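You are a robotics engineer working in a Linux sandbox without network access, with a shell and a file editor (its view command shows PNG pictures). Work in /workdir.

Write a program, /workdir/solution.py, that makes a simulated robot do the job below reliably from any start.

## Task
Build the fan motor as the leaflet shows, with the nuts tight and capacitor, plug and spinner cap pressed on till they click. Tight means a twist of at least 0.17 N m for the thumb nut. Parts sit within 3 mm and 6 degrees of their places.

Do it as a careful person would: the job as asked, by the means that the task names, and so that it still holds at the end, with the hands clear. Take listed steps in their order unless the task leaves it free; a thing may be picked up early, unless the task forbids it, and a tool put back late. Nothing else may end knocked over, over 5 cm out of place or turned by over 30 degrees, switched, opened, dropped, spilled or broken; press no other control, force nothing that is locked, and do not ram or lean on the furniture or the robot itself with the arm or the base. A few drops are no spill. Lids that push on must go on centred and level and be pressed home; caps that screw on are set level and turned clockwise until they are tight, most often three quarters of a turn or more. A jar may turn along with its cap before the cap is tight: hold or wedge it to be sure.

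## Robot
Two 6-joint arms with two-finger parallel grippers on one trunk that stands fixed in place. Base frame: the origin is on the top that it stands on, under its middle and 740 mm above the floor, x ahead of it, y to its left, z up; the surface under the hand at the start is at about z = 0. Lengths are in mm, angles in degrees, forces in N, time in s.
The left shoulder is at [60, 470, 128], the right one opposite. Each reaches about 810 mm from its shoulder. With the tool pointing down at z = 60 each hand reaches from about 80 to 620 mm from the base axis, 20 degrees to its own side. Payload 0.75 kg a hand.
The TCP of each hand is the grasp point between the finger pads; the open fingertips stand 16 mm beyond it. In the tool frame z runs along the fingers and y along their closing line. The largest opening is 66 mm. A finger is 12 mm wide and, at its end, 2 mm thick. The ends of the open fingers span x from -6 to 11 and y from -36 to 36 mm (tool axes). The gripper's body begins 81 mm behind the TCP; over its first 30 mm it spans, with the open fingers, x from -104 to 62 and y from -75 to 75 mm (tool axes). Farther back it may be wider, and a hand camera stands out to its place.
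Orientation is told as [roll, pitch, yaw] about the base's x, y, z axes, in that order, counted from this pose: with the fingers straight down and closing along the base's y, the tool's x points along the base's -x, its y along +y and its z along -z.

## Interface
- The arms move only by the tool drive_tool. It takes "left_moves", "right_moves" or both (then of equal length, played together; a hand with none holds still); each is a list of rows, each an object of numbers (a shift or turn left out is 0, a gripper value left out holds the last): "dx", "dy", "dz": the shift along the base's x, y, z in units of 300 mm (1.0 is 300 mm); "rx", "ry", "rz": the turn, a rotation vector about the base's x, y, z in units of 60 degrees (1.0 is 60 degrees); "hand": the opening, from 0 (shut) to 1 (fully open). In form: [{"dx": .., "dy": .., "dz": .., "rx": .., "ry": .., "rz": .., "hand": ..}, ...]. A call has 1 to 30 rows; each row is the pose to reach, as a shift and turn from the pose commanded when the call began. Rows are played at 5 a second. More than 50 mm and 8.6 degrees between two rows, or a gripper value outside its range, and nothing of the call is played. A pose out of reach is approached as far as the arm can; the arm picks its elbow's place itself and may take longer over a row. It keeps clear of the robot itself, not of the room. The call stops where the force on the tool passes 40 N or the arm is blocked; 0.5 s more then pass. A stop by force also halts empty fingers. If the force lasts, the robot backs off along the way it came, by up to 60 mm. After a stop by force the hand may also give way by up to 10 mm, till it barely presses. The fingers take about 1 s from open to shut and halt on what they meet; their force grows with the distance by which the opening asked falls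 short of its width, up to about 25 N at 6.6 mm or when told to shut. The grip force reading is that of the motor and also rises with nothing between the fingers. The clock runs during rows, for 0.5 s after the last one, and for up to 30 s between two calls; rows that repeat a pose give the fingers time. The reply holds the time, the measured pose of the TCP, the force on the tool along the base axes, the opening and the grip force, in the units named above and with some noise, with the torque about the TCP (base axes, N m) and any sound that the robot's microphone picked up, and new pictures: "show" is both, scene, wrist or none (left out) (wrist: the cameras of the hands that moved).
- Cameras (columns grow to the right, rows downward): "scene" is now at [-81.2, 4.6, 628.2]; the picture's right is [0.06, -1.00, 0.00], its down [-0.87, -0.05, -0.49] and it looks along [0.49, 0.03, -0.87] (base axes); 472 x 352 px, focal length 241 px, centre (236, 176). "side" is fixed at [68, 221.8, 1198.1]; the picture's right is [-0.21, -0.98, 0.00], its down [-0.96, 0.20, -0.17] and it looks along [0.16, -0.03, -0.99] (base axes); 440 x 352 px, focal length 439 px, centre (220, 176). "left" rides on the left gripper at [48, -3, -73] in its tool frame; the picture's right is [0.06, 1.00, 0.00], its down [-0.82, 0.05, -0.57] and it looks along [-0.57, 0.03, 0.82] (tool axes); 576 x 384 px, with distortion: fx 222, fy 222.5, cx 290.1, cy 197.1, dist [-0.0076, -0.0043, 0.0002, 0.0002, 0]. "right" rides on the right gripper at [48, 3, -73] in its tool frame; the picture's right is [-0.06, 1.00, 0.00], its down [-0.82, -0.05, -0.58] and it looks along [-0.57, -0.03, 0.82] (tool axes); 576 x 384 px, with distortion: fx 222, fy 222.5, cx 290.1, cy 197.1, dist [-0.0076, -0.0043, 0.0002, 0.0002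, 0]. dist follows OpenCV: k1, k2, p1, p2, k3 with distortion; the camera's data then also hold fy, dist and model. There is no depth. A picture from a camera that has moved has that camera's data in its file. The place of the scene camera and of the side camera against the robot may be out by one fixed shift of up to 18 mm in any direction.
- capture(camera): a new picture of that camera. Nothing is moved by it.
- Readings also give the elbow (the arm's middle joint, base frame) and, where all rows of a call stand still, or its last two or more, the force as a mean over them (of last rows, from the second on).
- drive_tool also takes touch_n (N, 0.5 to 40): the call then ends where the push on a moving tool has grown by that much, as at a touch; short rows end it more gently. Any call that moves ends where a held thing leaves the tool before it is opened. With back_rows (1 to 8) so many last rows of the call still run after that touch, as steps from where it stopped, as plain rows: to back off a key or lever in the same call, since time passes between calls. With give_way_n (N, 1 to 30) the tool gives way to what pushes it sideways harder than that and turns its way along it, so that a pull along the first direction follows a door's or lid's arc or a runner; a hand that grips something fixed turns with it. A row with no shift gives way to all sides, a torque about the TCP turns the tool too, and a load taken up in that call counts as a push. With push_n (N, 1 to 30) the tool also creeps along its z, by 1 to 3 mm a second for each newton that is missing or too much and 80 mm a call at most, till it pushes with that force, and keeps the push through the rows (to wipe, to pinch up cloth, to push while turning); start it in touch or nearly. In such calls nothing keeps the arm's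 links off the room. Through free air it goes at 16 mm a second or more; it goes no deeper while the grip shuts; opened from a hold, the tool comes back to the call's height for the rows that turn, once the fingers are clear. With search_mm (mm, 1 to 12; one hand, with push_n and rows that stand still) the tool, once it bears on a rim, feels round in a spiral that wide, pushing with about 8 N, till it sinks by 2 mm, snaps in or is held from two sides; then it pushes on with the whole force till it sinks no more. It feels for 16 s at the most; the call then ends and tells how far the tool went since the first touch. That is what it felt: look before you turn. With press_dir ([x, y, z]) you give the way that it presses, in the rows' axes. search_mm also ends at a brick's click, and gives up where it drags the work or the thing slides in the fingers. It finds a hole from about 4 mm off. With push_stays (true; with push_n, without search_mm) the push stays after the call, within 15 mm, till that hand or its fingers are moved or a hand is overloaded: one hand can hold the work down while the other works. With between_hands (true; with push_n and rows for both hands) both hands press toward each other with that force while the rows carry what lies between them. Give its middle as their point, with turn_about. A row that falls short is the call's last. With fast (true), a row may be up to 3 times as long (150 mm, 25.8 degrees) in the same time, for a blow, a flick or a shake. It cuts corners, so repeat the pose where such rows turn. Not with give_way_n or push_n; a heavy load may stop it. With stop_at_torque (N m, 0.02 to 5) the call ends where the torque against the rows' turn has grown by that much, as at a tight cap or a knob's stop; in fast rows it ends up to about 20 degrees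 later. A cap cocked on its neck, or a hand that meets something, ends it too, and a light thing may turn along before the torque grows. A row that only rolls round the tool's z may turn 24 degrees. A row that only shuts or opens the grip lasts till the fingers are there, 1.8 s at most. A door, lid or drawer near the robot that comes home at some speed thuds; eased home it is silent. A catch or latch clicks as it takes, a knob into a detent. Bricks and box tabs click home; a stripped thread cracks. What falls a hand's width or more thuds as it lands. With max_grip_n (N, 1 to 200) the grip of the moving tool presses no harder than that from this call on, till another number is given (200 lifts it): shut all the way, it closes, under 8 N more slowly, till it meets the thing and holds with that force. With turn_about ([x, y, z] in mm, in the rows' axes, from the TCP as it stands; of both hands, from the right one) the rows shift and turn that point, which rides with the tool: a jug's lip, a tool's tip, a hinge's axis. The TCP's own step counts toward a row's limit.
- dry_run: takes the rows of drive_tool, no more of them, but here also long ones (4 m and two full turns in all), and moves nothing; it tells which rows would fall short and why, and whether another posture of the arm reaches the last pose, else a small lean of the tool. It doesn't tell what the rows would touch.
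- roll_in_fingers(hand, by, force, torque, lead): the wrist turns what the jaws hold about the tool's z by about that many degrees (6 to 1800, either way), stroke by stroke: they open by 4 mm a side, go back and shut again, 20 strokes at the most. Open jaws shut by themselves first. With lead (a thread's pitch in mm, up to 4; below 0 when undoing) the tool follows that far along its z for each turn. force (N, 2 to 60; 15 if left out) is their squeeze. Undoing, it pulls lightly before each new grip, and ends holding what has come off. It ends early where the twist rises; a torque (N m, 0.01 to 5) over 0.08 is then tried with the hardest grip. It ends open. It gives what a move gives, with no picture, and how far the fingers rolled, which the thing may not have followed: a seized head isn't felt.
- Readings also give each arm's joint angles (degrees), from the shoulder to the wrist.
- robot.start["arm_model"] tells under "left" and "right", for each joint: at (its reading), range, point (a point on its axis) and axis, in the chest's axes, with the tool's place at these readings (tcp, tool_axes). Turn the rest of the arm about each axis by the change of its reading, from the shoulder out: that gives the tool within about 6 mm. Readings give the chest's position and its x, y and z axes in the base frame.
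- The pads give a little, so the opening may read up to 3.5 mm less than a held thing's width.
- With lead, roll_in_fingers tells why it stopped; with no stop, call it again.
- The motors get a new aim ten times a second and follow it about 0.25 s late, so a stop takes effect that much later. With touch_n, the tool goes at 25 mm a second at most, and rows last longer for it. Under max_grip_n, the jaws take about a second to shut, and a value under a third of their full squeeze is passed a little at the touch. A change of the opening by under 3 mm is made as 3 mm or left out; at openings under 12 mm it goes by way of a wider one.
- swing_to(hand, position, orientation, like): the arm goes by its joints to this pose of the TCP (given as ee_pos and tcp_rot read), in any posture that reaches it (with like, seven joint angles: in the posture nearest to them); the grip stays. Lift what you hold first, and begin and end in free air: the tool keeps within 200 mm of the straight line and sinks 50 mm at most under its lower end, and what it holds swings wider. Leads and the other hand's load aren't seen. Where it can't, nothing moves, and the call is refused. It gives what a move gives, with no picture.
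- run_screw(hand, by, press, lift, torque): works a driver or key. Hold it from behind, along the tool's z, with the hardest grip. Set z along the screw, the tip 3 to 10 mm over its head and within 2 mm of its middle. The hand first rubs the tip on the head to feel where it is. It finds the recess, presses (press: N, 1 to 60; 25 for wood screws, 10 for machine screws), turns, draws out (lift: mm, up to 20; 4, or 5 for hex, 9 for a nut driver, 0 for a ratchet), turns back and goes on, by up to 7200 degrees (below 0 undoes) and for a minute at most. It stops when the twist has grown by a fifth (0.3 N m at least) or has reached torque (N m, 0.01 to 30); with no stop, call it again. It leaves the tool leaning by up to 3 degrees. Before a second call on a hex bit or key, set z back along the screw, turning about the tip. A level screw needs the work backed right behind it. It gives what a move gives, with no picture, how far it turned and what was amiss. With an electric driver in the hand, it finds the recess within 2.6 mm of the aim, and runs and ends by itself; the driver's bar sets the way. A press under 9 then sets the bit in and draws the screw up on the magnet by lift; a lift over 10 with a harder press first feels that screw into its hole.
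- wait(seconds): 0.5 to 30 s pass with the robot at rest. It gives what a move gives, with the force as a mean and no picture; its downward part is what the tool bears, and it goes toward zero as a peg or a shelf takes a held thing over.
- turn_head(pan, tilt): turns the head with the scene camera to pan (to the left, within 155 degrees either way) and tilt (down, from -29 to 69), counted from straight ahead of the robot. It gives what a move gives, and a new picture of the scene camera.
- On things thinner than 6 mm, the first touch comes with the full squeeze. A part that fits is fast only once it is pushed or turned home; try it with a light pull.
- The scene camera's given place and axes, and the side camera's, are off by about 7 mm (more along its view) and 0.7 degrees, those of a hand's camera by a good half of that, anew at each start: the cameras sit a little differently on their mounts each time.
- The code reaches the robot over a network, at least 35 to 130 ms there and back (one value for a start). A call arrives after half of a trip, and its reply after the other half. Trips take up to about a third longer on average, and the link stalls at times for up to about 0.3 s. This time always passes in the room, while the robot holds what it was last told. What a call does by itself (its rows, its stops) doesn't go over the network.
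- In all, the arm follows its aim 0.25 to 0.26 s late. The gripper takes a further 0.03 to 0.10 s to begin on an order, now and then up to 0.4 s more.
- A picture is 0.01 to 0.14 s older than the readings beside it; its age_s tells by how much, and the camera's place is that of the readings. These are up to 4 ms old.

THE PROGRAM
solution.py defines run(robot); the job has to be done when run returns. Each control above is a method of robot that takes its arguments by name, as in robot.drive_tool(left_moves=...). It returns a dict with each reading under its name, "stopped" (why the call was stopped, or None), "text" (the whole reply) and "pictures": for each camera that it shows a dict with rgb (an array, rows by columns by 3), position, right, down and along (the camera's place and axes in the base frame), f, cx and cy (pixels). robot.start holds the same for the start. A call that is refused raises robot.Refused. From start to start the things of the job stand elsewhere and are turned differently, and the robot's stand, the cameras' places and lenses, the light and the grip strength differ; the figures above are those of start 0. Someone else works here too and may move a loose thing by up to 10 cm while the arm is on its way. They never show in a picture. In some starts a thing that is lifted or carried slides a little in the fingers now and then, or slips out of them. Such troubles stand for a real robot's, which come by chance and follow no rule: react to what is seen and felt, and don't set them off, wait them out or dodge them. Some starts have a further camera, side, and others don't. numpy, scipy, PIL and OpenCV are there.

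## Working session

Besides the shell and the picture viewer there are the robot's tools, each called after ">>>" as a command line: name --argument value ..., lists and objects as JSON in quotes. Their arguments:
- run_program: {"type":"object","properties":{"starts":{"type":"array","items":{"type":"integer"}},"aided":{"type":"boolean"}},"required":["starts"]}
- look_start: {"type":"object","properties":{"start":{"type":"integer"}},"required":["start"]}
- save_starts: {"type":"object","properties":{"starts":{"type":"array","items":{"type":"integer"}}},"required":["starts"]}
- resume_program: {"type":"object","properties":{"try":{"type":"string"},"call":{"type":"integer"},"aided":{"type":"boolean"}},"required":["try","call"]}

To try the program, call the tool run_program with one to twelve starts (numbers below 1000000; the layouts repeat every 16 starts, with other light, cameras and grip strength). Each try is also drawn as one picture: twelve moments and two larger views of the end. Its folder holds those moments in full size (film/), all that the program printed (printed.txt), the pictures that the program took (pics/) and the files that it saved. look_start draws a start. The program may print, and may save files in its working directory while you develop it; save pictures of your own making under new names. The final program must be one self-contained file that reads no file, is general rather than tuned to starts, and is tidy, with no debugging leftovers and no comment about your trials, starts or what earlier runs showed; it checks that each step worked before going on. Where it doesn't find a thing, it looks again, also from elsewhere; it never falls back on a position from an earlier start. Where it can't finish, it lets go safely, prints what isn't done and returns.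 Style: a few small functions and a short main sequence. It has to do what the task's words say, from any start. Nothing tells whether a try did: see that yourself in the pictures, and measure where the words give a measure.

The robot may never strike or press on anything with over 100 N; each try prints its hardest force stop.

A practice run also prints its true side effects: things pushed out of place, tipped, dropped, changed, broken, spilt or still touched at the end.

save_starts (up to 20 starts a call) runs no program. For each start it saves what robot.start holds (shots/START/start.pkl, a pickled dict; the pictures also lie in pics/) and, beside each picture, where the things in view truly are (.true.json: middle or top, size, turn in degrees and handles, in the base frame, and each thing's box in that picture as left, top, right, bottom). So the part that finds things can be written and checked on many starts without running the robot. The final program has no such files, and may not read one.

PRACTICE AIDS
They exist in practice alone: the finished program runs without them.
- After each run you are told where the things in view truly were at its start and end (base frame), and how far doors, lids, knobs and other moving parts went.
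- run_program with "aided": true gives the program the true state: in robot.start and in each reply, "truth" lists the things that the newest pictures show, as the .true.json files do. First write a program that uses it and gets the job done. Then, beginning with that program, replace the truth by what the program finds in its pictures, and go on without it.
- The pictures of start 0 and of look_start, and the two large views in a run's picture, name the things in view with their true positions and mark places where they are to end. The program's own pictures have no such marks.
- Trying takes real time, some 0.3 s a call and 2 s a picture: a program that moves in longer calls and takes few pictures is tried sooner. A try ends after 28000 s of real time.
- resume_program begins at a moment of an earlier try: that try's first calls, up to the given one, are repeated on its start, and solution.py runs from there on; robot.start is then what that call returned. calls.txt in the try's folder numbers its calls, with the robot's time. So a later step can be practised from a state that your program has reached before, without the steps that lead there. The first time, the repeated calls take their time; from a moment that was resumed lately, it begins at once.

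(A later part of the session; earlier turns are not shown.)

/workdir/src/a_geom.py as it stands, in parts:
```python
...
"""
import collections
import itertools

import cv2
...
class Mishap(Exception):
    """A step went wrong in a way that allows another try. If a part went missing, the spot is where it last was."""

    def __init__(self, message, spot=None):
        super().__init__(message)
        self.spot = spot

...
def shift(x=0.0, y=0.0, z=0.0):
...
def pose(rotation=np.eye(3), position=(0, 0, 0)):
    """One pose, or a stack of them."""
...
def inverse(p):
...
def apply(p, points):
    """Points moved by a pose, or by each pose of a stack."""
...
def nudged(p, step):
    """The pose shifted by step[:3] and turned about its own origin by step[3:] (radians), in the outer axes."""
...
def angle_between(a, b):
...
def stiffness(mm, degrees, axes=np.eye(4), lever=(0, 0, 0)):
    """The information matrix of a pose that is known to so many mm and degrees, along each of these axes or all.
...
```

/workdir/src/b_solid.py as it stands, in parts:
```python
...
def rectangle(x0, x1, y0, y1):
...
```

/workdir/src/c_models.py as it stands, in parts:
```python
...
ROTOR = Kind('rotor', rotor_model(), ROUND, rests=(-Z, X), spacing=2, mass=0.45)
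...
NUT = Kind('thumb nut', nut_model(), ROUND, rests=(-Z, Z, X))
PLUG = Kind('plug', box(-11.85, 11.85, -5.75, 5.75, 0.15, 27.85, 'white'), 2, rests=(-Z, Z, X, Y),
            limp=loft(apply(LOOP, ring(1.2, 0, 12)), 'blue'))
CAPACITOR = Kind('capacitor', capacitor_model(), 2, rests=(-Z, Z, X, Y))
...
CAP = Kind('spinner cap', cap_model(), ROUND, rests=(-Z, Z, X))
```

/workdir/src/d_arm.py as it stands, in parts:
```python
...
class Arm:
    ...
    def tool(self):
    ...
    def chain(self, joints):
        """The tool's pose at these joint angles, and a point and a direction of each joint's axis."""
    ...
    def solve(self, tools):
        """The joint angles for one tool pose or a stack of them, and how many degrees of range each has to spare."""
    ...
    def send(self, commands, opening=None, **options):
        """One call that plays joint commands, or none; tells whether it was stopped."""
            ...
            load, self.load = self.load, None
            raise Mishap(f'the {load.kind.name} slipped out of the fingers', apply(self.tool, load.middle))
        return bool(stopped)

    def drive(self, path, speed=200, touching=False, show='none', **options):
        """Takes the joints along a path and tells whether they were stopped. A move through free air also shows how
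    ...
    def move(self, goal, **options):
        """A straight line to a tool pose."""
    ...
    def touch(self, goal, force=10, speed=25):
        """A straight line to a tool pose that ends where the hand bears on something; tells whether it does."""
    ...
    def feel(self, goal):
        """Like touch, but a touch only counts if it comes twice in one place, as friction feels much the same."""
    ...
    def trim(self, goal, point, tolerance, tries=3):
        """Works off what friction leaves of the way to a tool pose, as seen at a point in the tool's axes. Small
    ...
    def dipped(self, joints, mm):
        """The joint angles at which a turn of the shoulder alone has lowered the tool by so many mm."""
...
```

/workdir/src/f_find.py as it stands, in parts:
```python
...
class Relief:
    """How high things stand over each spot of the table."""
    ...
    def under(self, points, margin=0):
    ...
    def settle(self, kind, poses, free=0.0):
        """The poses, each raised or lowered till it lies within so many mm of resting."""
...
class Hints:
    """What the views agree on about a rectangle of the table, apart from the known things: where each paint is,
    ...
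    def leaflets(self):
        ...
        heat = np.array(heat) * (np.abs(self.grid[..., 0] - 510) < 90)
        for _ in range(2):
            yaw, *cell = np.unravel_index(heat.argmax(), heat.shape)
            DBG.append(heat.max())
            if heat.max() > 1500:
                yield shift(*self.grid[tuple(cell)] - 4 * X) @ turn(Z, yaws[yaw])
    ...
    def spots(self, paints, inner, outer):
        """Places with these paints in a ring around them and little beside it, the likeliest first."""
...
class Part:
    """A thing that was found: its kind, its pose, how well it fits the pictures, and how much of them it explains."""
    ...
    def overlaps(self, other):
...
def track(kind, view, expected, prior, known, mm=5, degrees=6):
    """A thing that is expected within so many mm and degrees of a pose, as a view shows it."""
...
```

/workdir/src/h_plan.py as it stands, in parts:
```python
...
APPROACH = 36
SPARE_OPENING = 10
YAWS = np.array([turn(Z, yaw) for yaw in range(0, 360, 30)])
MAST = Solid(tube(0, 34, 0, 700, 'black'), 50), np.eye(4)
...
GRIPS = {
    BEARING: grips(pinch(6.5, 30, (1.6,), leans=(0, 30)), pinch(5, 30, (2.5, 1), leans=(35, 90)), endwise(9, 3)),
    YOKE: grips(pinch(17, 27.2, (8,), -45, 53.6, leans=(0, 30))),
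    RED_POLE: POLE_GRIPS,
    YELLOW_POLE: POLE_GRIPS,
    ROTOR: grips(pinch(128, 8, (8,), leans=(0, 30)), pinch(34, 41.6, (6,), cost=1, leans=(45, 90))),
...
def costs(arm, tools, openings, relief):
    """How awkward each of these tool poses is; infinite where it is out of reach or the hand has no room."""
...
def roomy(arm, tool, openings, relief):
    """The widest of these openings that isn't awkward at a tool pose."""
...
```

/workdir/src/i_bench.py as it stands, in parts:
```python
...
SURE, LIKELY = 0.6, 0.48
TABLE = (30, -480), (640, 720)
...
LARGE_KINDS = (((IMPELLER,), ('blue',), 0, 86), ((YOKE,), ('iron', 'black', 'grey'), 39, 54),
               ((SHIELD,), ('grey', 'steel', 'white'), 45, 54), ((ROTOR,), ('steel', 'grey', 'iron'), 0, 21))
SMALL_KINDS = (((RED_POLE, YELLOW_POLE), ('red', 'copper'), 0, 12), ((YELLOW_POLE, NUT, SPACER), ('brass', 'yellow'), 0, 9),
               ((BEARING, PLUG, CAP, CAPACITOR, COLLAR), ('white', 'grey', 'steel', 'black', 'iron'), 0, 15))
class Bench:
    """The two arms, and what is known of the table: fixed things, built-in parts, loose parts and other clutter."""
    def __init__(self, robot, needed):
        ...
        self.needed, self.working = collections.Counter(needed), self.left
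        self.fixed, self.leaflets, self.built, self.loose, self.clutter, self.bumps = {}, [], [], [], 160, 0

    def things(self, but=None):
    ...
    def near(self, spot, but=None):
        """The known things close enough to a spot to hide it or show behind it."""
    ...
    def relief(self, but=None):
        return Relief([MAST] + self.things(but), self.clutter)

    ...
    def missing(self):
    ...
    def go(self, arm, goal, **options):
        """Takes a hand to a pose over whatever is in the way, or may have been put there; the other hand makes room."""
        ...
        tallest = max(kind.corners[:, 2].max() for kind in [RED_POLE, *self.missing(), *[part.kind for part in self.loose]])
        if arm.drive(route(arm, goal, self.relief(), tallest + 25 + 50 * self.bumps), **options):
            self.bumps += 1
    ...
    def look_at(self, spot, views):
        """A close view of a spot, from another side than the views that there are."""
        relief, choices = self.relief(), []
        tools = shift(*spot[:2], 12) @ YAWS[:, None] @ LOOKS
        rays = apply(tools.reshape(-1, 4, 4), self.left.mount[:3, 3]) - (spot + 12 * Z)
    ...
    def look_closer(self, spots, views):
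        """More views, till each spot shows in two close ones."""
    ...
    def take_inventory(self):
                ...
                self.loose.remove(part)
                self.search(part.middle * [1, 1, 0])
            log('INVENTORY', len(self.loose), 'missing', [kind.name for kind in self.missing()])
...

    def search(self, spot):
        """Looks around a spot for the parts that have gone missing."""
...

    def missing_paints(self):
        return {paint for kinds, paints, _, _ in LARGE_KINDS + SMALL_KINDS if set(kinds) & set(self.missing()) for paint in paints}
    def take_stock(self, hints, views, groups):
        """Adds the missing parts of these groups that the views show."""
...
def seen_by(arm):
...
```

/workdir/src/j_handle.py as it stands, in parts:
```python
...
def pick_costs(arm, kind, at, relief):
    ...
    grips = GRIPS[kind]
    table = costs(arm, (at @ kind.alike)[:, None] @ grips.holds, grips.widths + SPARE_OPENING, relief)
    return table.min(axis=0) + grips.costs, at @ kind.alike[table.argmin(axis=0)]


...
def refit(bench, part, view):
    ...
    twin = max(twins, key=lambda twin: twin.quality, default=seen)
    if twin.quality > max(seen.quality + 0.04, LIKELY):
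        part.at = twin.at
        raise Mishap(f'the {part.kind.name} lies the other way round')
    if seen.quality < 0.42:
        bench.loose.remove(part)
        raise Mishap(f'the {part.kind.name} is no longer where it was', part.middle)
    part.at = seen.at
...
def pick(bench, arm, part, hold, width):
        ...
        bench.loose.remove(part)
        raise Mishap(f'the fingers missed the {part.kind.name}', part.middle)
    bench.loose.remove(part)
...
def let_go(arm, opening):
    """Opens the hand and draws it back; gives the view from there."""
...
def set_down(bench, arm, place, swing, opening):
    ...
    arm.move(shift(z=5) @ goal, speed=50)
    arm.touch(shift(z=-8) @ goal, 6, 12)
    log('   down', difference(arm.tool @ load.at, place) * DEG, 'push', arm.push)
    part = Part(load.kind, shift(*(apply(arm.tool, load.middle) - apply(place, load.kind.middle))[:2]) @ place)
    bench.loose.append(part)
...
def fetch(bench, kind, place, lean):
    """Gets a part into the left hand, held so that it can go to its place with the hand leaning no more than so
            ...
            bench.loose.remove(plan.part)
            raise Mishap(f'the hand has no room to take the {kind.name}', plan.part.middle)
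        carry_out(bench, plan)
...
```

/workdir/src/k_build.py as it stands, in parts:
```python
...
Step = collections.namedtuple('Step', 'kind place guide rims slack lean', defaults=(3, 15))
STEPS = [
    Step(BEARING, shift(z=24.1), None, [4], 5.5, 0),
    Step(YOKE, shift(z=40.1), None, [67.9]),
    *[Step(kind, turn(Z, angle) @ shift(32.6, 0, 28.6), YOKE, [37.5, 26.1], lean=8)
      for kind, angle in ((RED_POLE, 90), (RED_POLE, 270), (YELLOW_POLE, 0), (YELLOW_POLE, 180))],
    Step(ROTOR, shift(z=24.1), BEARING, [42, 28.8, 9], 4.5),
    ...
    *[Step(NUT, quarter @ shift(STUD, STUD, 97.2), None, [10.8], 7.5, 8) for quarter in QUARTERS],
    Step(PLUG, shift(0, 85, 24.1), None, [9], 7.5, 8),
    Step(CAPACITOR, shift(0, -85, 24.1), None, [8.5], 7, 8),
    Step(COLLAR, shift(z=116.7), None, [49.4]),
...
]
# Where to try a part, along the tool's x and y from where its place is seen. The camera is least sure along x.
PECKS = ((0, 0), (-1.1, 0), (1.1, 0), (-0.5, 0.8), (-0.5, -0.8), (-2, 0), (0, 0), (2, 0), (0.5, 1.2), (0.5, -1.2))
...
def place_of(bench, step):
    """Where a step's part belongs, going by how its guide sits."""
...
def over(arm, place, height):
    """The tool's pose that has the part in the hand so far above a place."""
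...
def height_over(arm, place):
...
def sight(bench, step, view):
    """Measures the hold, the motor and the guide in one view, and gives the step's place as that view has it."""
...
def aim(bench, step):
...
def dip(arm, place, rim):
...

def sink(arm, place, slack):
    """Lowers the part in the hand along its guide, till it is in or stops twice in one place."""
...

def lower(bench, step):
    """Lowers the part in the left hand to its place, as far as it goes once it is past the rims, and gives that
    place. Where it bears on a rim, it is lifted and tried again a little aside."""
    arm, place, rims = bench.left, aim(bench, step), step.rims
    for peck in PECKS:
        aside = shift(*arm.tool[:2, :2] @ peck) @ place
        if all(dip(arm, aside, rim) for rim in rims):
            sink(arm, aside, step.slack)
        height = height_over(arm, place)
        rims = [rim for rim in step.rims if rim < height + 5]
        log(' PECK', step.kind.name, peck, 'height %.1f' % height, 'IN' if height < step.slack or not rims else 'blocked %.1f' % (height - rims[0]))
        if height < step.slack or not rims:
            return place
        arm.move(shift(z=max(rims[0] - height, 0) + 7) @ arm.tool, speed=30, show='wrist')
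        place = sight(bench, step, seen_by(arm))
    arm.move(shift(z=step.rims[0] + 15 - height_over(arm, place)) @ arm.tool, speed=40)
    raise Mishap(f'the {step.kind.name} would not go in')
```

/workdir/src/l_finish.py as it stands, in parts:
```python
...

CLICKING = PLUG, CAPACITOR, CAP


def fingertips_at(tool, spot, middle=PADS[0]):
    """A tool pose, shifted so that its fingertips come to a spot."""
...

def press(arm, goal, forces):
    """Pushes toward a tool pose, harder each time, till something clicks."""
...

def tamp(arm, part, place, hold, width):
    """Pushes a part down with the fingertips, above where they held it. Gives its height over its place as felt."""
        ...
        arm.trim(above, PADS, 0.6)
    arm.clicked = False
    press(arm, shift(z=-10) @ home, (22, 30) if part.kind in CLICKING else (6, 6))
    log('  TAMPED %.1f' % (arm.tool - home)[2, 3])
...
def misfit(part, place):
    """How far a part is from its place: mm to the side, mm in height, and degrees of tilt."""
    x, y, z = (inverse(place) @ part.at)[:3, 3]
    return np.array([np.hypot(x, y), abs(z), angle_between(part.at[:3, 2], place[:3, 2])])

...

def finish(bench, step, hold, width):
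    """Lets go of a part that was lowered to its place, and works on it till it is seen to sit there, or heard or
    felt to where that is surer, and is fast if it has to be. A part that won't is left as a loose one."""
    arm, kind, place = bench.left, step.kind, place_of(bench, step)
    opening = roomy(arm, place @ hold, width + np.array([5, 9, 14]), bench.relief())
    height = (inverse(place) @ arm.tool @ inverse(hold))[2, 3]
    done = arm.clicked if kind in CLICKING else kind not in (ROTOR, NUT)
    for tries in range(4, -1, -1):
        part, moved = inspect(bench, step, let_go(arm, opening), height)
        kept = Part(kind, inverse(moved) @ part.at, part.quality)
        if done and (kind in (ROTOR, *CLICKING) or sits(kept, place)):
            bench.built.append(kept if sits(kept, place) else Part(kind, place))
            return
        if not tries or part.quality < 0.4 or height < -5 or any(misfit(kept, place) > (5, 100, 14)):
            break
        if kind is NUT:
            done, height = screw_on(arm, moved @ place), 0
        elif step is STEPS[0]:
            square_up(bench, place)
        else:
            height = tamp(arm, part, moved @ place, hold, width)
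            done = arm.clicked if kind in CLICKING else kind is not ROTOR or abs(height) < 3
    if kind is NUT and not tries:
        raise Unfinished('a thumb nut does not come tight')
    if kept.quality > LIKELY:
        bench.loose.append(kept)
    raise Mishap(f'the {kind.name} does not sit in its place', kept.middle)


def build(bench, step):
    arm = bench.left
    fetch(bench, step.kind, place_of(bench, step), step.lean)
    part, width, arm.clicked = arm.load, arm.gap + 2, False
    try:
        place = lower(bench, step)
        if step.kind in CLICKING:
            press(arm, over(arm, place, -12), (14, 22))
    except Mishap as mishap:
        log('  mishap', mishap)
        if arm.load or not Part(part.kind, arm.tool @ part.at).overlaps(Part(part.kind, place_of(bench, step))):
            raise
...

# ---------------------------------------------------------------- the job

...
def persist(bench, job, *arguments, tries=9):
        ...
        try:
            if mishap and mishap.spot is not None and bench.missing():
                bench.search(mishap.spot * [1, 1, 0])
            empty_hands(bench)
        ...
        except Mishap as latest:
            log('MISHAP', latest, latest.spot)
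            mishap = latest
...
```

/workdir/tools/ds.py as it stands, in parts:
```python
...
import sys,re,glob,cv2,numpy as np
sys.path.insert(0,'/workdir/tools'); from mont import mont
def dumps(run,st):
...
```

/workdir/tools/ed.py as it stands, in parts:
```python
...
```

```bash
cd /workdir; rm -rf src_old9; cp -r src src_old9; cat > /tmp/e1.py <<'EOF'
import sys; sys.path.insert(0,'/workdir/tools')
from ed import *
sub('src/a_geom.py', ('import collections\n', 'import collections\nimport contextlib\n'),
 ('''If a part went missing, the spot is where it last was."""

    def __init__(self, message, spot=None):
        super().__init__(message)
        self.spot = spot''', '''If a part went missing, it comes with its last pose."""

    def __init__(self, message, lost=None):
        super().__init__(message)
        self.lost = lost'''))
sub('src/d_arm.py', ("apply(self.tool, load.middle))\n        return bool", "Part(load.kind, self.tool @ load.at))\n        return bool"))
sub('src/j_handle.py',
 ('''    table = costs(arm, (at @ kind.alike)[:, None] @ grips.holds, grips.widths + SPARE_OPENING, relief)
    return table.min(axis=0) + grips.costs,''', '''    table = costs(arm, (at @ kind.alike)[:, None] @ grips.holds, grips.widths + SPARE_OPENING, relief)
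    strain = kind.mass * (max(np.linalg.norm((apply(at, kind.middle) - arm.shoulder)[:2]) - 560, 0) / 22) ** 2
    return table.min(axis=0) + grips.costs + strain,'''),
 ('seen.quality + 0.04', 'seen.quality + 0.12'),
 ('''    if seen.quality < 0.42:
        bench.loose.remove(part)
        raise Mishap(f'the {part.kind.name} is no longer where it was', part.middle)''',
  '''    if seen.quality < (0.2 if np.linalg.norm(seen.middle - part.middle) < 4 else 0.42):
        bench.loose.remove(part)
        raise Mishap(f'the {part.kind.name} is no longer where it was', part)'''),
 ("missed the {part.kind.name}', part.middle)", "missed the {part.kind.name}', part)"),
 ("take the {kind.name}', plan.part.middle)", "take the {kind.name}', plan.part)"),
 ('''    arm.touch(shift(z=-8) @ goal, 6, 12)
''', '''    for _ in range(2):
        if arm.touch(shift(z=-8) @ goal, 6, 12) and (arm.tool - goal)[2, 3] < 3 or (arm.tool - goal)[2, 3] < 0:
            break
'''))
sub('src/j_handle.py', ('''        if arm.touch(shift(z=-8) @ goal, 6, 12) and (arm.tool - goal)[2, 3] < 3 or (arm.tool - goal)[2, 3] < 0:
''', '''        arm.touch(shift(z=-8) @ goal, 6, 12)
        if (arm.tool - goal)[2, 3] < 3:
'''))
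sub('src/i_bench.py',
 ('''        self.fixed, self.leaflets, self.built, self.loose, self.clutter, self.bumps = {}, [], [], [], 160, 0''',
  '''        self.fixed, self.leaflets, self.built, self.loose, self.lost = {}, [], [], [], []
        self.clutter, self.bumps = 160, 0'''),
 ('''        return Relief([MAST] + self.things(but), self.clutter)''',
  '''        """What the hand keeps clear of; a lost part may still be where it was."""
        lost = [(part.kind, part.at) for part in self.lost if part.kind in self.missing()]
        return Relief([MAST] + self.things(but) + lost, self.clutter)'''),
 ('50 * self.bumps)', '50 * min(self.bumps, 2))'),
 ('shift(*spot[:2], 12) @ YAWS', 'shift(*spot + 12 * Z) @ YAWS'),
 ('self.search(part.middle * [1, 1, 0])', 'self.search(part)'))
cut('src/i_bench.py', '    def search(self, spot):', '    def missing_paints', '''    def search(self, lost):
        """Looks for a part that has gone missing: on the motor if it last was there, then farther and farther around."""
        spot, views, ground = lost.middle * [1, 1, 0], [], self.ground()
        self.lost = [Part(lost.kind, ground.settle(lost.kind, lost.at))]
        if ground.under(spot, 9) > 22:
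            views = self.look_closer([self.lost[0].middle], [])
            seen = [track(lost.kind, view, at, stiffness(3, 5), self.near(spot)) for view in views for at in (lost.at, self.lost[0].at)]
            log('  on the motor', np.array([part.quality for part in seen]))
            self.loose += sorted((part for part in seen if part.quality > SURE - 0.05), key=lambda part: part.quality)[-1:]
        for radius, count in ((0, 1), (85, 4), (175, 6)):
            if self.missing():
                for at in YAWS[::len(YAWS) // count]:
                    views += self.look_at(spot + radius * at[:3, 0], views)
                bounds = np.clip(spot[:2] + np.outer([-1, 1], max(radius, 60) + 90), (-120, TABLE[0][1]), TABLE[1])
                hints = Hints(views, self.things(), *bounds)
                views = self.look_closer(itertools.islice(hints.spots(self.missing_paints(), 0, 12), 2 + count // 6), views)
                self.take_stock(Hints(views, self.things(), *bounds), views, LARGE_KINDS + SMALL_KINDS)

''')
sub('src/k_build.py',
 ("Step(PLUG, shift(0, 85, 24.1), None, [9], 7.5, 8)", "Step(PLUG, shift(0, 85, 24.1), None, [9], 7.5, 8)"),
 ('''def sink(arm''', '''def wedge(arm, place, rim, relief, rise=2.2, back=1.5, past=3, depth=3.5):
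    """Gets a box past the rim of a socket that is barely wider. Tilted, it dips in with one corner and slides into
    the socket's corner, where it stays while it comes upright. Tells whether it got past."""
    def tilted(ways, aside, height, share=1):
        corner, (x, y) = shift(*half * ways), share * rise * ways / (2 * half)
        return over(arm, place @ shift(*aside * ways, height) @ nudged(corner, [0, 0, 0, -y, x, 0]) @ inverse(corner), 0)

    half, corners = arm.load.kind.corners[:, :2].max(axis=0), rectangle(-1, 1, -1, 1)
    ways = corners[costs(arm, np.array([tilted(ways, 0, rim) for ways in corners]), arm.gap, relief).argmin()]
    ready = arm.chain(arm.dipped(arm.solve(tilted(ways, -back, rim))[0], -3))[0]
    if not arm.feel(ready):
        arm.trim(ready, arm.load.at[:3, 3], 0.7)
        log('  over rim', ways, (inverse(place) @ arm.tool @ inverse(ready) @ place)[:3, 3] * 0 + (inverse(place)[:3, :3] @ (apply(arm.tool, arm.load.at[:3, 3]) - apply(ready, arm.load.at[:3, 3]))))
        slid = [tilted(ways, past, rim - depth - 1, share) for share in np.linspace(1, 0, 6)]
        arm.drive([arm.dipped(arm.joints, 3 + depth), *arm.solve(np.array(slid))[0]], 10, True)
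    log('  wedged', rim, off_place(arm, place))
    return height_over(arm, place) < rim - 1.2


def press(arm, goal, forces):
    """Pushes toward a tool pose, harder each time, till something clicks."""
    for force in forces:
        if not arm.clicked:
            arm.touch(goal, force, 8)
            log('  pressed', force, 'short by %.1f' % (arm.tool - goal)[2, 3], 'push', arm.push, arm.reply.get('heard'))


def sink(arm'''))
cut('src/l_finish.py', 'def press(', 'def tamp', '')
sub('src/l_finish.py', ('CLICKING = PLUG, CAPACITOR, CAP\n\n\n', ''), ("    arm.clicked = False\n    press(arm, shift(z=-10)", "    press(arm, shift(z=-10)"),
 ('''and degrees of tilt."""''', '''and degrees of tilt. It can hardly be too low."""'''), ('abs(z), angle_between', 'max(z, -z / 2), angle_between'),
 ('''            if mishap and mishap.spot is not None and bench.missing():
                bench.search(mishap.spot * [1, 1, 0])''', '''            if mishap and mishap.lost:
                bench.search(mishap.lost)'''),
 ("log('MISHAP', latest, latest.spot)", "log('MISHAP', latest, latest.lost and latest.lost.middle)"))
sub('src/k_build.py', ("# Where to try a part,", "CLICKING = PLUG, CAPACITOR, CAP\n# Where to try a part,"))
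cut('src/l_finish.py', 'def finish(', '# ---------------------------------------------------------------- the job', '''def finish(bench, step, hold, width):
    """Lets go of a part that is at its place, and works on it till it is seen to sit there and is fast if it has
    to be, or is heard or felt to, where that is surer. A part that won't is left as a loose one."""
    arm, kind, place = bench.left, step.kind, place_of(bench, step)
    opening = roomy(arm, place @ hold, width + np.array([5, 9, 14]), bench.relief())
    height = (inverse(place) @ arm.tool @ inverse(hold))[2, 3]
    felt, fast = False, kind not in (NUT, *CLICKING)
    for tries in range(4, -1, -1):
        part, moved = inspect(bench, step, let_go(arm, opening), height)
        kept = Part(kind, inverse(moved) @ part.at, part.quality)
        if felt or (arm.clicked and kind in CLICKING) or (fast and sits(kept, place)):
            bench.built.append(kept if sits(kept, place) else Part(kind, place))
            return
        if not tries or part.quality < 0.4 or (height < -5 and kind is not ROTOR) or any(misfit(kept, place) > (5, 100, 14)):
            break
        with contextlib.suppress(Mishap):
            if kind is NUT:
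                fast, height = screw_on(arm, moved @ place), 0
            elif step is STEPS[0]:
                square_up(bench, place)
            else:
                height = tamp(arm, part, moved @ place, hold, width)
                felt, fast = kind is ROTOR and abs(height) < 3, kind not in CLICKING or (height < 2 and tries < 3)
    if kept.quality > LIKELY:
        bench.loose.append(kept)
    raise Mishap(f'the {kind.name} does not sit fast in its place', None if kept in bench.loose else Part(kind, place))


def resume(bench, step, part):
    """Goes on with a part that is found at its place already, with the fingers round it as if they had put it there."""
    arm, grips, place = bench.left, GRIPS[step.kind], place_of(bench, step)
    holds = step.kind.alike[:, None] @ grips.holds
    table = costs(arm, place @ holds, grips.widths + 7, bench.relief(but=part)) + np.where(grips.leans <= step.lean, grips.leans, 99)
    best = np.unravel_index(table.argmin(), table.shape)
    goal = shift(*part.at[:3, 3] - place[:3, 3]) @ place @ holds[best]
    bench.go(arm, goal @ shift(z=-APPROACH), opening=grips.widths[best[1]] + 7)
    arm.feel(goal)
    bench.loose.remove(part)
    finish(bench, step, holds[best], grips.widths[best[1]])


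def build(bench, step):
    arm, place = bench.left, place_of(bench, step)
    arm.clicked = False
    for part in bench.loose:
        upright = max(part.at @ part.kind.alike, key=lambda at: at[2, 2])
        if part.kind is step.kind and all(misfit(Part(part.kind, upright), place) < (2, step.slack, 4.5)):
            return resume(bench, step, Part(part.kind, upright))
    fetch(bench, step.kind, place, step.lean)
    part, width, arm.clicked = arm.load, arm.gap + 2, False
    try:
        lower(bench, step)
    except Mishap as mishap:
        log('  mishap', mishap)
        if arm.load or not mishap.lost.overlaps(Part(part.kind, place)):
            raise
    finish(bench, step, inverse(part.at), width)


''')
EOF
python3 /tmp/e1.py; sed -n 1,40p src/b_solid.py | grep -n -A4 "def rectangle"; grep -n -A4 "def rectangle" src/b_solid.py; cat exp/dry7.py; cat tools/dry.py
```

```text
62:def rectangle(x0, x1, y0, y1):
63-    return np.array([(x0, y0), (x1, y0), (x1, y1), (x0, y1)], float)
64-
65-
66-def box(x0, x1, y0, y1, z0, z1, paint):
def run(robot):
    r = Logged(robot); bench = Bench(r, [s.kind for s in STEPS]); t = _time.process_time(); bad = []
    B = robot.things[0][1]; bench.fixed = {BASE: B, BOARD: robot.things[1][1]}; bench.clutter = np.zeros_like(Relief([]).heights)
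    for arm in bench.arms: arm.white = None
    rest = robot.things[2:-1]; first = int(_os.environ.get('FIRST', 7))
    for step in STEPS[:first]:
        th = next(x for x in rest if x[0] is step.kind); rest = [x for x in rest if x is not th]; th[1] = B @ step.place; bench.built.append(Part(step.kind, th[1]))
    bench.loose = [Part(k, at, 0.8, 100) for k, at in rest]
    for n, step in list(enumerate(STEPS))[first:int(_os.environ.get('LAST', 19))]:
        log('STEP', n, step.kind.name, 'cpu %.0f' % (_time.process_time() - t))
        try:
            if n in (0, 17): persist(bench, prepare, n, tries=3)
            persist(bench, build, step, tries=2)
        except Unfinished as e:
            log('UNFINISHED', e); bad.append(n)
        except Exception:
            log('CRASH', _tb.format_exc()); bad.append(-n)
    persist(bench, clear_away)
    log('END', bad); print('step', n, 'bad', bad, 'cpu %.0f' % (_time.process_time() - t))
from fake import *
import dev
st=int(sys.argv[2]) if len(sys.argv)>2 else 0
K=dev._kinds(); B,P=pickle.load(open('/workdir/view/cal1.pkl','rb'))[st][1]
things=[(BASE,B),(BOARD,P)]+[(K[n],at) for n,at,q,ok in pickle.load(open(f'/workdir/view/gt{st}.pkl','rb'))]
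things.append((Solid(box(0,4,-210,210,0,300,'white'),50),B@shift(175)@turn(Y,15)))
os.makedirs(f'/tmp/dry{st}',exist_ok=True); src=open(sys.argv[1]).read(); os.chdir(f'/tmp/dry{st}'); dev._LOG=open('dev.txt','w'); exec(compile(src,sys.argv[1],'exec'),vars(dev)); r=Fake(st,things)
if os.environ.get('PROF'):
    import cProfile,pstats; pr=cProfile.Profile(); pr.runcall(dev.run,r); pstats.Stats(pr).sort_stats('cumtime').print_stats(40)
else: dev.run(r)
print('calls',r.n,'pics',r.pics,'t',r.t)
```

```bash
cd /workdir; cat > /tmp/e2.py <<'EOF'
import sys; sys.path.insert(0,'/workdir/tools')
from ed import *
sub('src/l_finish.py', ('''        upright = max(part.at @ part.kind.alike, key=lambda at: at[2, 2])
        if part.kind is step.kind and all(misfit(Part(part.kind, upright), place) < (2, step.slack, 4.5)):
            return resume(bench, step, Part(part.kind, upright))
''', '''        part.at = max(part.at @ part.kind.alike, key=lambda at: at[2, 2].round())
        if part.kind is step.kind and all(misfit(part, place) < (2, step.slack, 4.5)):
            return resume(bench, step, part)
'''))
sub('src/k_build.py', ("None, [9], 7.5, 8)", "None, [9], 3.5, 8)"), ("None, [8.5], 7, 8)", "None, [8.5], 3.5, 8)"),
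 ("(inverse(place) @ arm.tool @ inverse(ready) @ place)[:3, 3] * 0 + ", ""))
cut('src/k_build.py', 'def lower(', None, '''def lower(bench, step):
    """Lowers the part in the left hand to its place, as far as it goes once it is past the rims. Where it bears on
    a rim, it is lifted and tried again a little aside."""
    arm, place, rims, boxy = bench.left, aim(bench, step), step.rims, step.kind in (PLUG, CAPACITOR)
    for peck in PECKS:
        aside = shift(*arm.tool[:2, :2] @ peck) @ place
        if all(wedge(arm, aside, rim, bench.relief()) if boxy else dip(arm, aside, rim) for rim in rims):
            sink(arm, aside, step.slack)
            press(arm, over(arm, aside, -12), (14, 22) * (step.kind in CLICKING))
        height = height_over(arm, place)
        rims = [rim for rim in step.rims if rim < height + 5]
        log(' PECK', step.kind.name, peck, 'height %.1f' % height, 'IN' if height < step.slack or not rims or (boxy and arm.clicked) else 'blocked %.1f' % (height - rims[0]))
        if height < step.slack or not rims or (boxy and arm.clicked):
            return
        arm.move(shift(z=max(rims[0] - height, 0) + 7) @ arm.tool, speed=30, show='wrist')
        place = sight(bench, step, seen_by(arm))
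    arm.move(shift(z=step.rims[0] + 15 - height_over(arm, place)) @ arm.tool, speed=40)
    raise Mishap(f'the {step.kind.name} would not go in')
''')
EOF
python3 /tmp/e2.py
cat > exp/e14.py <<'EOF'

VARIANTS = dict(B=dict(rise=2.2, back=1.5, past=3, depth=3.5), C=dict(rise=1.4, back=1.2, past=2, depth=3), E=dict(rise=2.2, back=1.5, past=4.5, depth=2.5), S=None)
def trials(bench, step):
    arm = bench.left
    fetch(bench, step.kind, place_of(bench, step), step.lean)
    place, rim = aim(bench, step), step.rims[0]; arm.clicked = False
    log(' GRIP', step.kind.name, 'gap %.1f' % arm.gap, inverse(arm.load.at)[:3, 3])
    for v in 'BCEBCEBCE':
        past = wedge(arm, place, rim, bench.relief(), **VARIANTS[v]); h1 = height_over(arm, place)
        arm.move(shift(z=-1.0) @ arm.tool, touching=True, speed=10, show='wrist'); h2 = height_over(arm, place)
        log(' TRIAL', step.kind.name, v, 'h %.1f %.1f' % (h1, h2), 'clicked', arm.clicked, off_truth(apply(place, step.kind.middle)))
        dump(seen_by(arm), [(step.kind, arm.tool @ arm.load.at)], 'trial')
        if arm.clicked: break
        arm.move(shift(z=max(rim - h2, 0) + 7) @ arm.tool, speed=30, show='wrist')
        place = sight(bench, step, seen_by(arm))
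    else:
        if not arm.feel(over(arm, place, rim + 2)): arm.trim(over(arm, place, rim + 2), arm.load.at[:3, 3], 0.45)
        if which(_R) % 2:
            arm.send([], push_n=6, search_mm=3, show='wrist'); log(' SEARCH', step.kind.name, 'h %.1f' % height_over(arm, place), 'clicked', arm.clicked, off_truth(apply(place, step.kind.middle)), arm.reply['text'][-400:].replace('\n', ' '))
            if not arm.clicked: arm.move(shift(z=max(rim - height_over(arm, place), 0) + 7) @ arm.tool, speed=30)
    part, width = arm.load, arm.gap + 2
    if not arm.clicked: lower(bench, step)
    finish(bench, step, inverse(part.at), width)

def run(robot):
    r = Logged(robot); bench = Bench(r, [s.kind for s in STEPS]); t = _time.process_time(); bad = []
    persist(bench, Bench.take_inventory)
    for p in bench.loose: log(p.kind.name, p.middle, 'q %.2f' % p.quality, 'tilt %.0f' % angle_between(p.at[:3, 2], Z))
    for n in (14, 15):
        step = STEPS[n]; log('STEP', n, step.kind.name, 'cpu %.0f' % (_time.process_time() - t))
        try:
            persist(bench, trials, step, tries=2)
        except Unfinished as e:
            log('UNFINISHED', e); bad.append(n)
        except Exception:
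            log('CRASH', _tb.format_exc()); bad.append(-n)
        if r.t > 900: break
    log('END', bad); print('step', n, 'bad', bad, 'cpu %.0f' % (_time.process_time() - t))
EOF
cat tools/dev.py; FIRST=14 LAST=16 timeout 400 python3 tools/dry.py exp/dry7.py 0; grep -v "trim off" /tmp/dry0/dev.txt | cut -c1-200 | tail -60
```

```text
import os; os.environ['OPENBLAS_NUM_THREADS']='1'
import sys,pickle,json,glob,time
sys.path.insert(0,'/workdir/tools')
OFFLINE=True
for f in sorted(glob.glob('/workdir/src/*.py')): exec(compile(open(f).read(),f,'exec'))
exec(compile(open('/workdir/tools/devlog.py').read(),'devlog.py','exec'))
from mont import mont
np.set_printoptions(precision=2,suppress=True,linewidth=200)
cv2.setNumThreads(1)
DEG=np.array([1,1,1,57.2958,57.2958,57.2958])
def draw(view,items,scale=2,crop=None,gain=1.3,colours=((0,255,0),(255,0,255),(0,255,255),(255,255,0)),others=(),centre=None,masked=True,labels=None):
    im=cv2.resize(cv2.convertScaleAbs(view.image[...,::-1],alpha=gain),None,fx=scale,fy=scale,interpolation=cv2.INTER_CUBIC); U=[]
    for k,(s,a) in enumerate(items):
        idx=view.outline(s,a,[o for j,o in enumerate(items) if j!=k]+list(others),masked)[0]; uv=(view.project(apply(a,s.points[idx]))+0.5)*scale-0.5; U.append(uv)
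        for u,v in uv: cv2.circle(im,(int(u*16),int(v*16)),int(4*scale**.7),colours[k%len(colours)],-1,cv2.LINE_AA,4)
    if crop:
        U=U[0]; c=(view.project(centre)*scale if centre is not None else (U.min(0)+U.max(0))/2 if len(U) else np.array([288,192])*scale); w=int(crop*scale)
        im=cv2.getRectSubPix(im,(w,w),(float(round(c[0]))+.5*(w%2==0),float(round(c[1]))+.5*(w%2==0)))
    im=np.ascontiguousarray(im[::-1,::-1])
    for (s,a),l in zip(items,labels or []):
        u,v=view.project(apply(a,s.middle))*scale; cv2.putText(im,l,(int(im.shape[1]-u)+8,int(im.shape[0]-v)-8),cv2.FONT_HERSHEY_SIMPLEX,.42,(255,255,255),1)
    return im
def dimfit(make,D,free,sights,spreads=(2,2,1.5,1.5,1,1,.8,.8),spacing=1.5,prior=None,dsig=1.0,masked=True):
    # sights: list of [views, pose, others]
    D=dict(D); D0=dict(D); n=len(free); prior=stiffness(20,10) if prior is None else prior; A0=[s[1] for s in sights]
    for sg in spreads:
        sol=Solid(make(D),spacing); dP=[]
        for k in free:
            for e in (1e-4,-1e-4):
                P=Solid(make({**D,k:D[k]+e}),spacing).points
                if len(P)==len(sol.points): break
            dP.append((P-sol.points)/e)
        N=n+6*len(sights); H=np.zeros((N,N)); b=np.zeros(N); H[:n,:n]=np.eye(n)/dsig**2; b[:n]=[(D0[k]-D[k])/dsig**2 for k in free]; st=[]
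        for v,(views,at,others) in enumerate(sights):
            s=slice(n+6*v,n+6*v+6); H[s,s]+=prior; b[s]+=prior@difference(A0[v],at); cols=np.r_[0:n,n+6*v:n+6*v+6]
            for view in views:
                idx,paints=view.outline(sol,at,others,masked)
                if len(idx)==0: continue
                P=apply(at,sol.points[idx]); uv,nn,ln=view.lines(P,sol.tangents[idx]@at[:3,:3].T); off,w=view.match(uv,nn,paints,sg)
                Q=apply(inverse(view.at),P); m=nn*view.lens[0,0]/Q[:,2:]; g=np.c_[m,-(m*Q[:,:2]).sum(1)/Q[:,2]]@view.at[:3,:3].T
                J=np.c_[np.array([np.sum(g*(d[idx]@at[:3,:3].T),1) for d in dP]).T.reshape(len(idx),n),g,np.cross(P-at[:3,3],g)]; ww=w*ln.clip(0,3)/3/sg**2
                H[np.ix_(cols,cols)]+=J.T@(J*ww[:,None]); b[cols]+=J.T@(ww*off); st.append((w.mean(),np.sqrt((w*off**2).sum()/w.sum())))
        x=np.linalg.solve(H,b)
        for i,k in enumerate(free): D[k]+=x[i]
        for v in range(len(sights)): sights[v][1]=nudged(sights[v][1],x[n+6*v:n+6*v+6])
    sd=np.sqrt(np.diag(np.linalg.inv(H)))[:n]
    print(', '.join(f"{k}={D[k]:.2f}"+(f"(?{s:.1f})" if s>0.2 else '') for k,s in zip(free,sd)),'| w,rms',np.mean(st,0))
    return D
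step 15 bad [] cpu 31
calls 67 pics 16 t 160.10000000000005
[0 0s] STEP 14 plug cpu 0
[0 0s]  fitting 0.7038514982379374 0.0 24.0 0.4
[0 0s]  plans [ inf 4.67]
[0 0s]  plan plug [ 235.02 -280.34   14.67] move right cost 4.7 lean 38 width 24 tool tilt 17
[4 13s]    refit plug q 1.53 [1.27 1.27] [-0.    0.06  0.05  0.02 -0.04 -0.08]
[6 16s]    at grip [ 0. -0. -0.  0.  0.  0.] push -0.8
[7 17s]    gripped gap 22.7 (width 24.0) force 0.1
[8 19s]    hold plug gap 22.7 len 318 [0.91] [-0.03  0.04  0.03 -0.06 -0.05 -0.09] 
[8 19s]   put plug cost 1.4559842185376728 at [140.   -48.    -0.15] axis [-0. -0.  1.]
[10 26s]    hold plug gap 22.7 len 318 [0.81] [-0.02  0.    0.09 -0.01  0.05  0.01] 
[13 29s]    down [ 0.19 -0.02 -8.    0.    0.   -0.03] push -0.8
[15 32s]    refit plug q 1.43 [1.12 1.11] [-0.   -0.    0.01 -0.01  0.07  0.06]
[15 32s]  plans [0.4]
[15 32s]  plan plug [140.21 -48.03  13.86] direct left cost 0.4 lean 8 width 24 tool tilt 8
[19 49s]    refit plug q 1.56 [1.31 1.29] [ 0.03  0.01 -0.05  0.   -0.08  0.01]
[21 52s]    at grip [-0.03  0.    0.02 -0.    0.    0.  ] push -0.2
[22 53s]    gripped gap 22.7 (width 24.0) force 0.0
[23 55s]    hold plug gap 22.7 len 345 [0.94] [ 0.05 -0.06 -0.12  0.03 -0.05  0.07] 
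[25 65s]    hold plug gap 22.7 len 345 [0.85] [-0.05 -0.05  0.04  0.08 -0.06  0.07] 
[25 65s]    base share 0.72 len 1185 [-0.01  0.04 -0.03  0.02 -0.01 -0.  ]
[27 66s]   over rim [-1.  1.] [-0.05  0.01  0.02]
[28 70s]   wedged 9 [-3.02  3.    4.43  0.01  0.    0.  ] push -0.2
[30 72s]   sunk [-1.7   1.87 -6.02  0.   -0.    0.02] push -0.2
[30 72s]  PECK plug (0, 0) height -6.0 IN
[32 74s]    base share 0.64 len 1470 [-0.03  0.03  0.01  0.03 -0.01 -0.03]
[32 74s]  SEEN plug released at -6.0 [1.21] [-0.06 -0.02  0.07  0.06 -0.52 -0.01] sits 
[32 74s] STEP 15 capacitor cpu 15
[32 74s]  fitting 0.8948482849177926 0.0 38.0 0.0
[32 74s]  plans [  inf 13.    5.72]
[32 74s]  plan capacitor [ 137.06 -157.09    7.25] move right cost 5.7 lean 52 width 38 tool tilt 38
[36 89s]    refit capacitor q 1.52 [0.81 0.81] [ 0.03  0.03  0.12  0.04 -0.02 -0.02]
[38 92s]    at grip [-0.04 -0.   -0.   -0.    0.   -0.  ] push -0.8
[39 93s]    gripped gap 36.6 (width 38.0) force 0.1
[40 94s]    hold capacitor gap 36.6 len 688 [0.87] [-0.05 -0.01  0.14  0.14  0.02  0.05] 
[40 94s]   put capacitor cost 1.661566291683279 at [134.   -60.    -0.15] axis [-0. -0.  1.]
[43 105s]    hold capacitor gap 36.6 len 687 [0.69] [ 0.01 -0.01 -0.01  0.04  0.08 -0.  ] 
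[46 109s]    down [-0.05  0.01 -8.01 -0.    0.    0.01] push -0.8
[48 111s]    refit capacitor q 1.35 [0.75 0.76] [ 0.02 -0.02  0.03 -0.05 -0.02  0.16]
[48 111s]  plans [0.22]
[48 111s]  plan capacitor [133.96 -59.99  14.88] direct left cost 0.2 lean 0 width 38 tool tilt 0
[52 129s]    refit capacitor q 1.37 [0.87 0.8 ] [-0.01  0.01 -0.06  0.01  0.23  0.01]
[54 131s]    at grip [ 0.82 -0.15 -0.01  0.01  0.01  0.09] push -0.2
[55 132s]    gripped gap 36.6 (width 38.0) force 0.0
[56 134s]    hold capacitor gap 36.6 len 645 [0.81] [ 0.01  0.15 -0.05  0.02 -0.06 -0.  ] 
[58 142s]    hold capacitor gap 36.6 len 645 [0.8] [ 0.    0.04  0.   -0.1   0.03 -0.04] 
[58 142s]    base share 0.77 len 962 [ 0.01 -0.02 -0.01 -0.01 -0.02 -0.01]
[60 143s]   over rim [ 1. -1.] [-0.04  0.   -0.04]
[61 147s]   wedged 8.5 [ 2.95 -2.95  4.11  0.01  0.01  0.  ] push -0.2
[63 149s]   sunk [ 2.11 -1.58 -6.02  0.01  0.01  0.01] push -0.2
[63 149s]  PECK capacitor (0, 0) height -6.0 IN
[65 152s]    base share 0.57 len 1312 [ 0.01 -0.03 -0.   -0.02 -0.02 -0.  ]
[65 152s]  SEEN capacitor released at -6.0 [1.17] [-0.07  0.4   0.01  0.88  0.15  0.02] sits 
[67 160s] END []
```

```bash
cd /workdir; bash tools/mk.sh exp/e14.py; python3 -c "import ast;ast.parse(open('solution.py').read())"
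```

```text
(no output)
```

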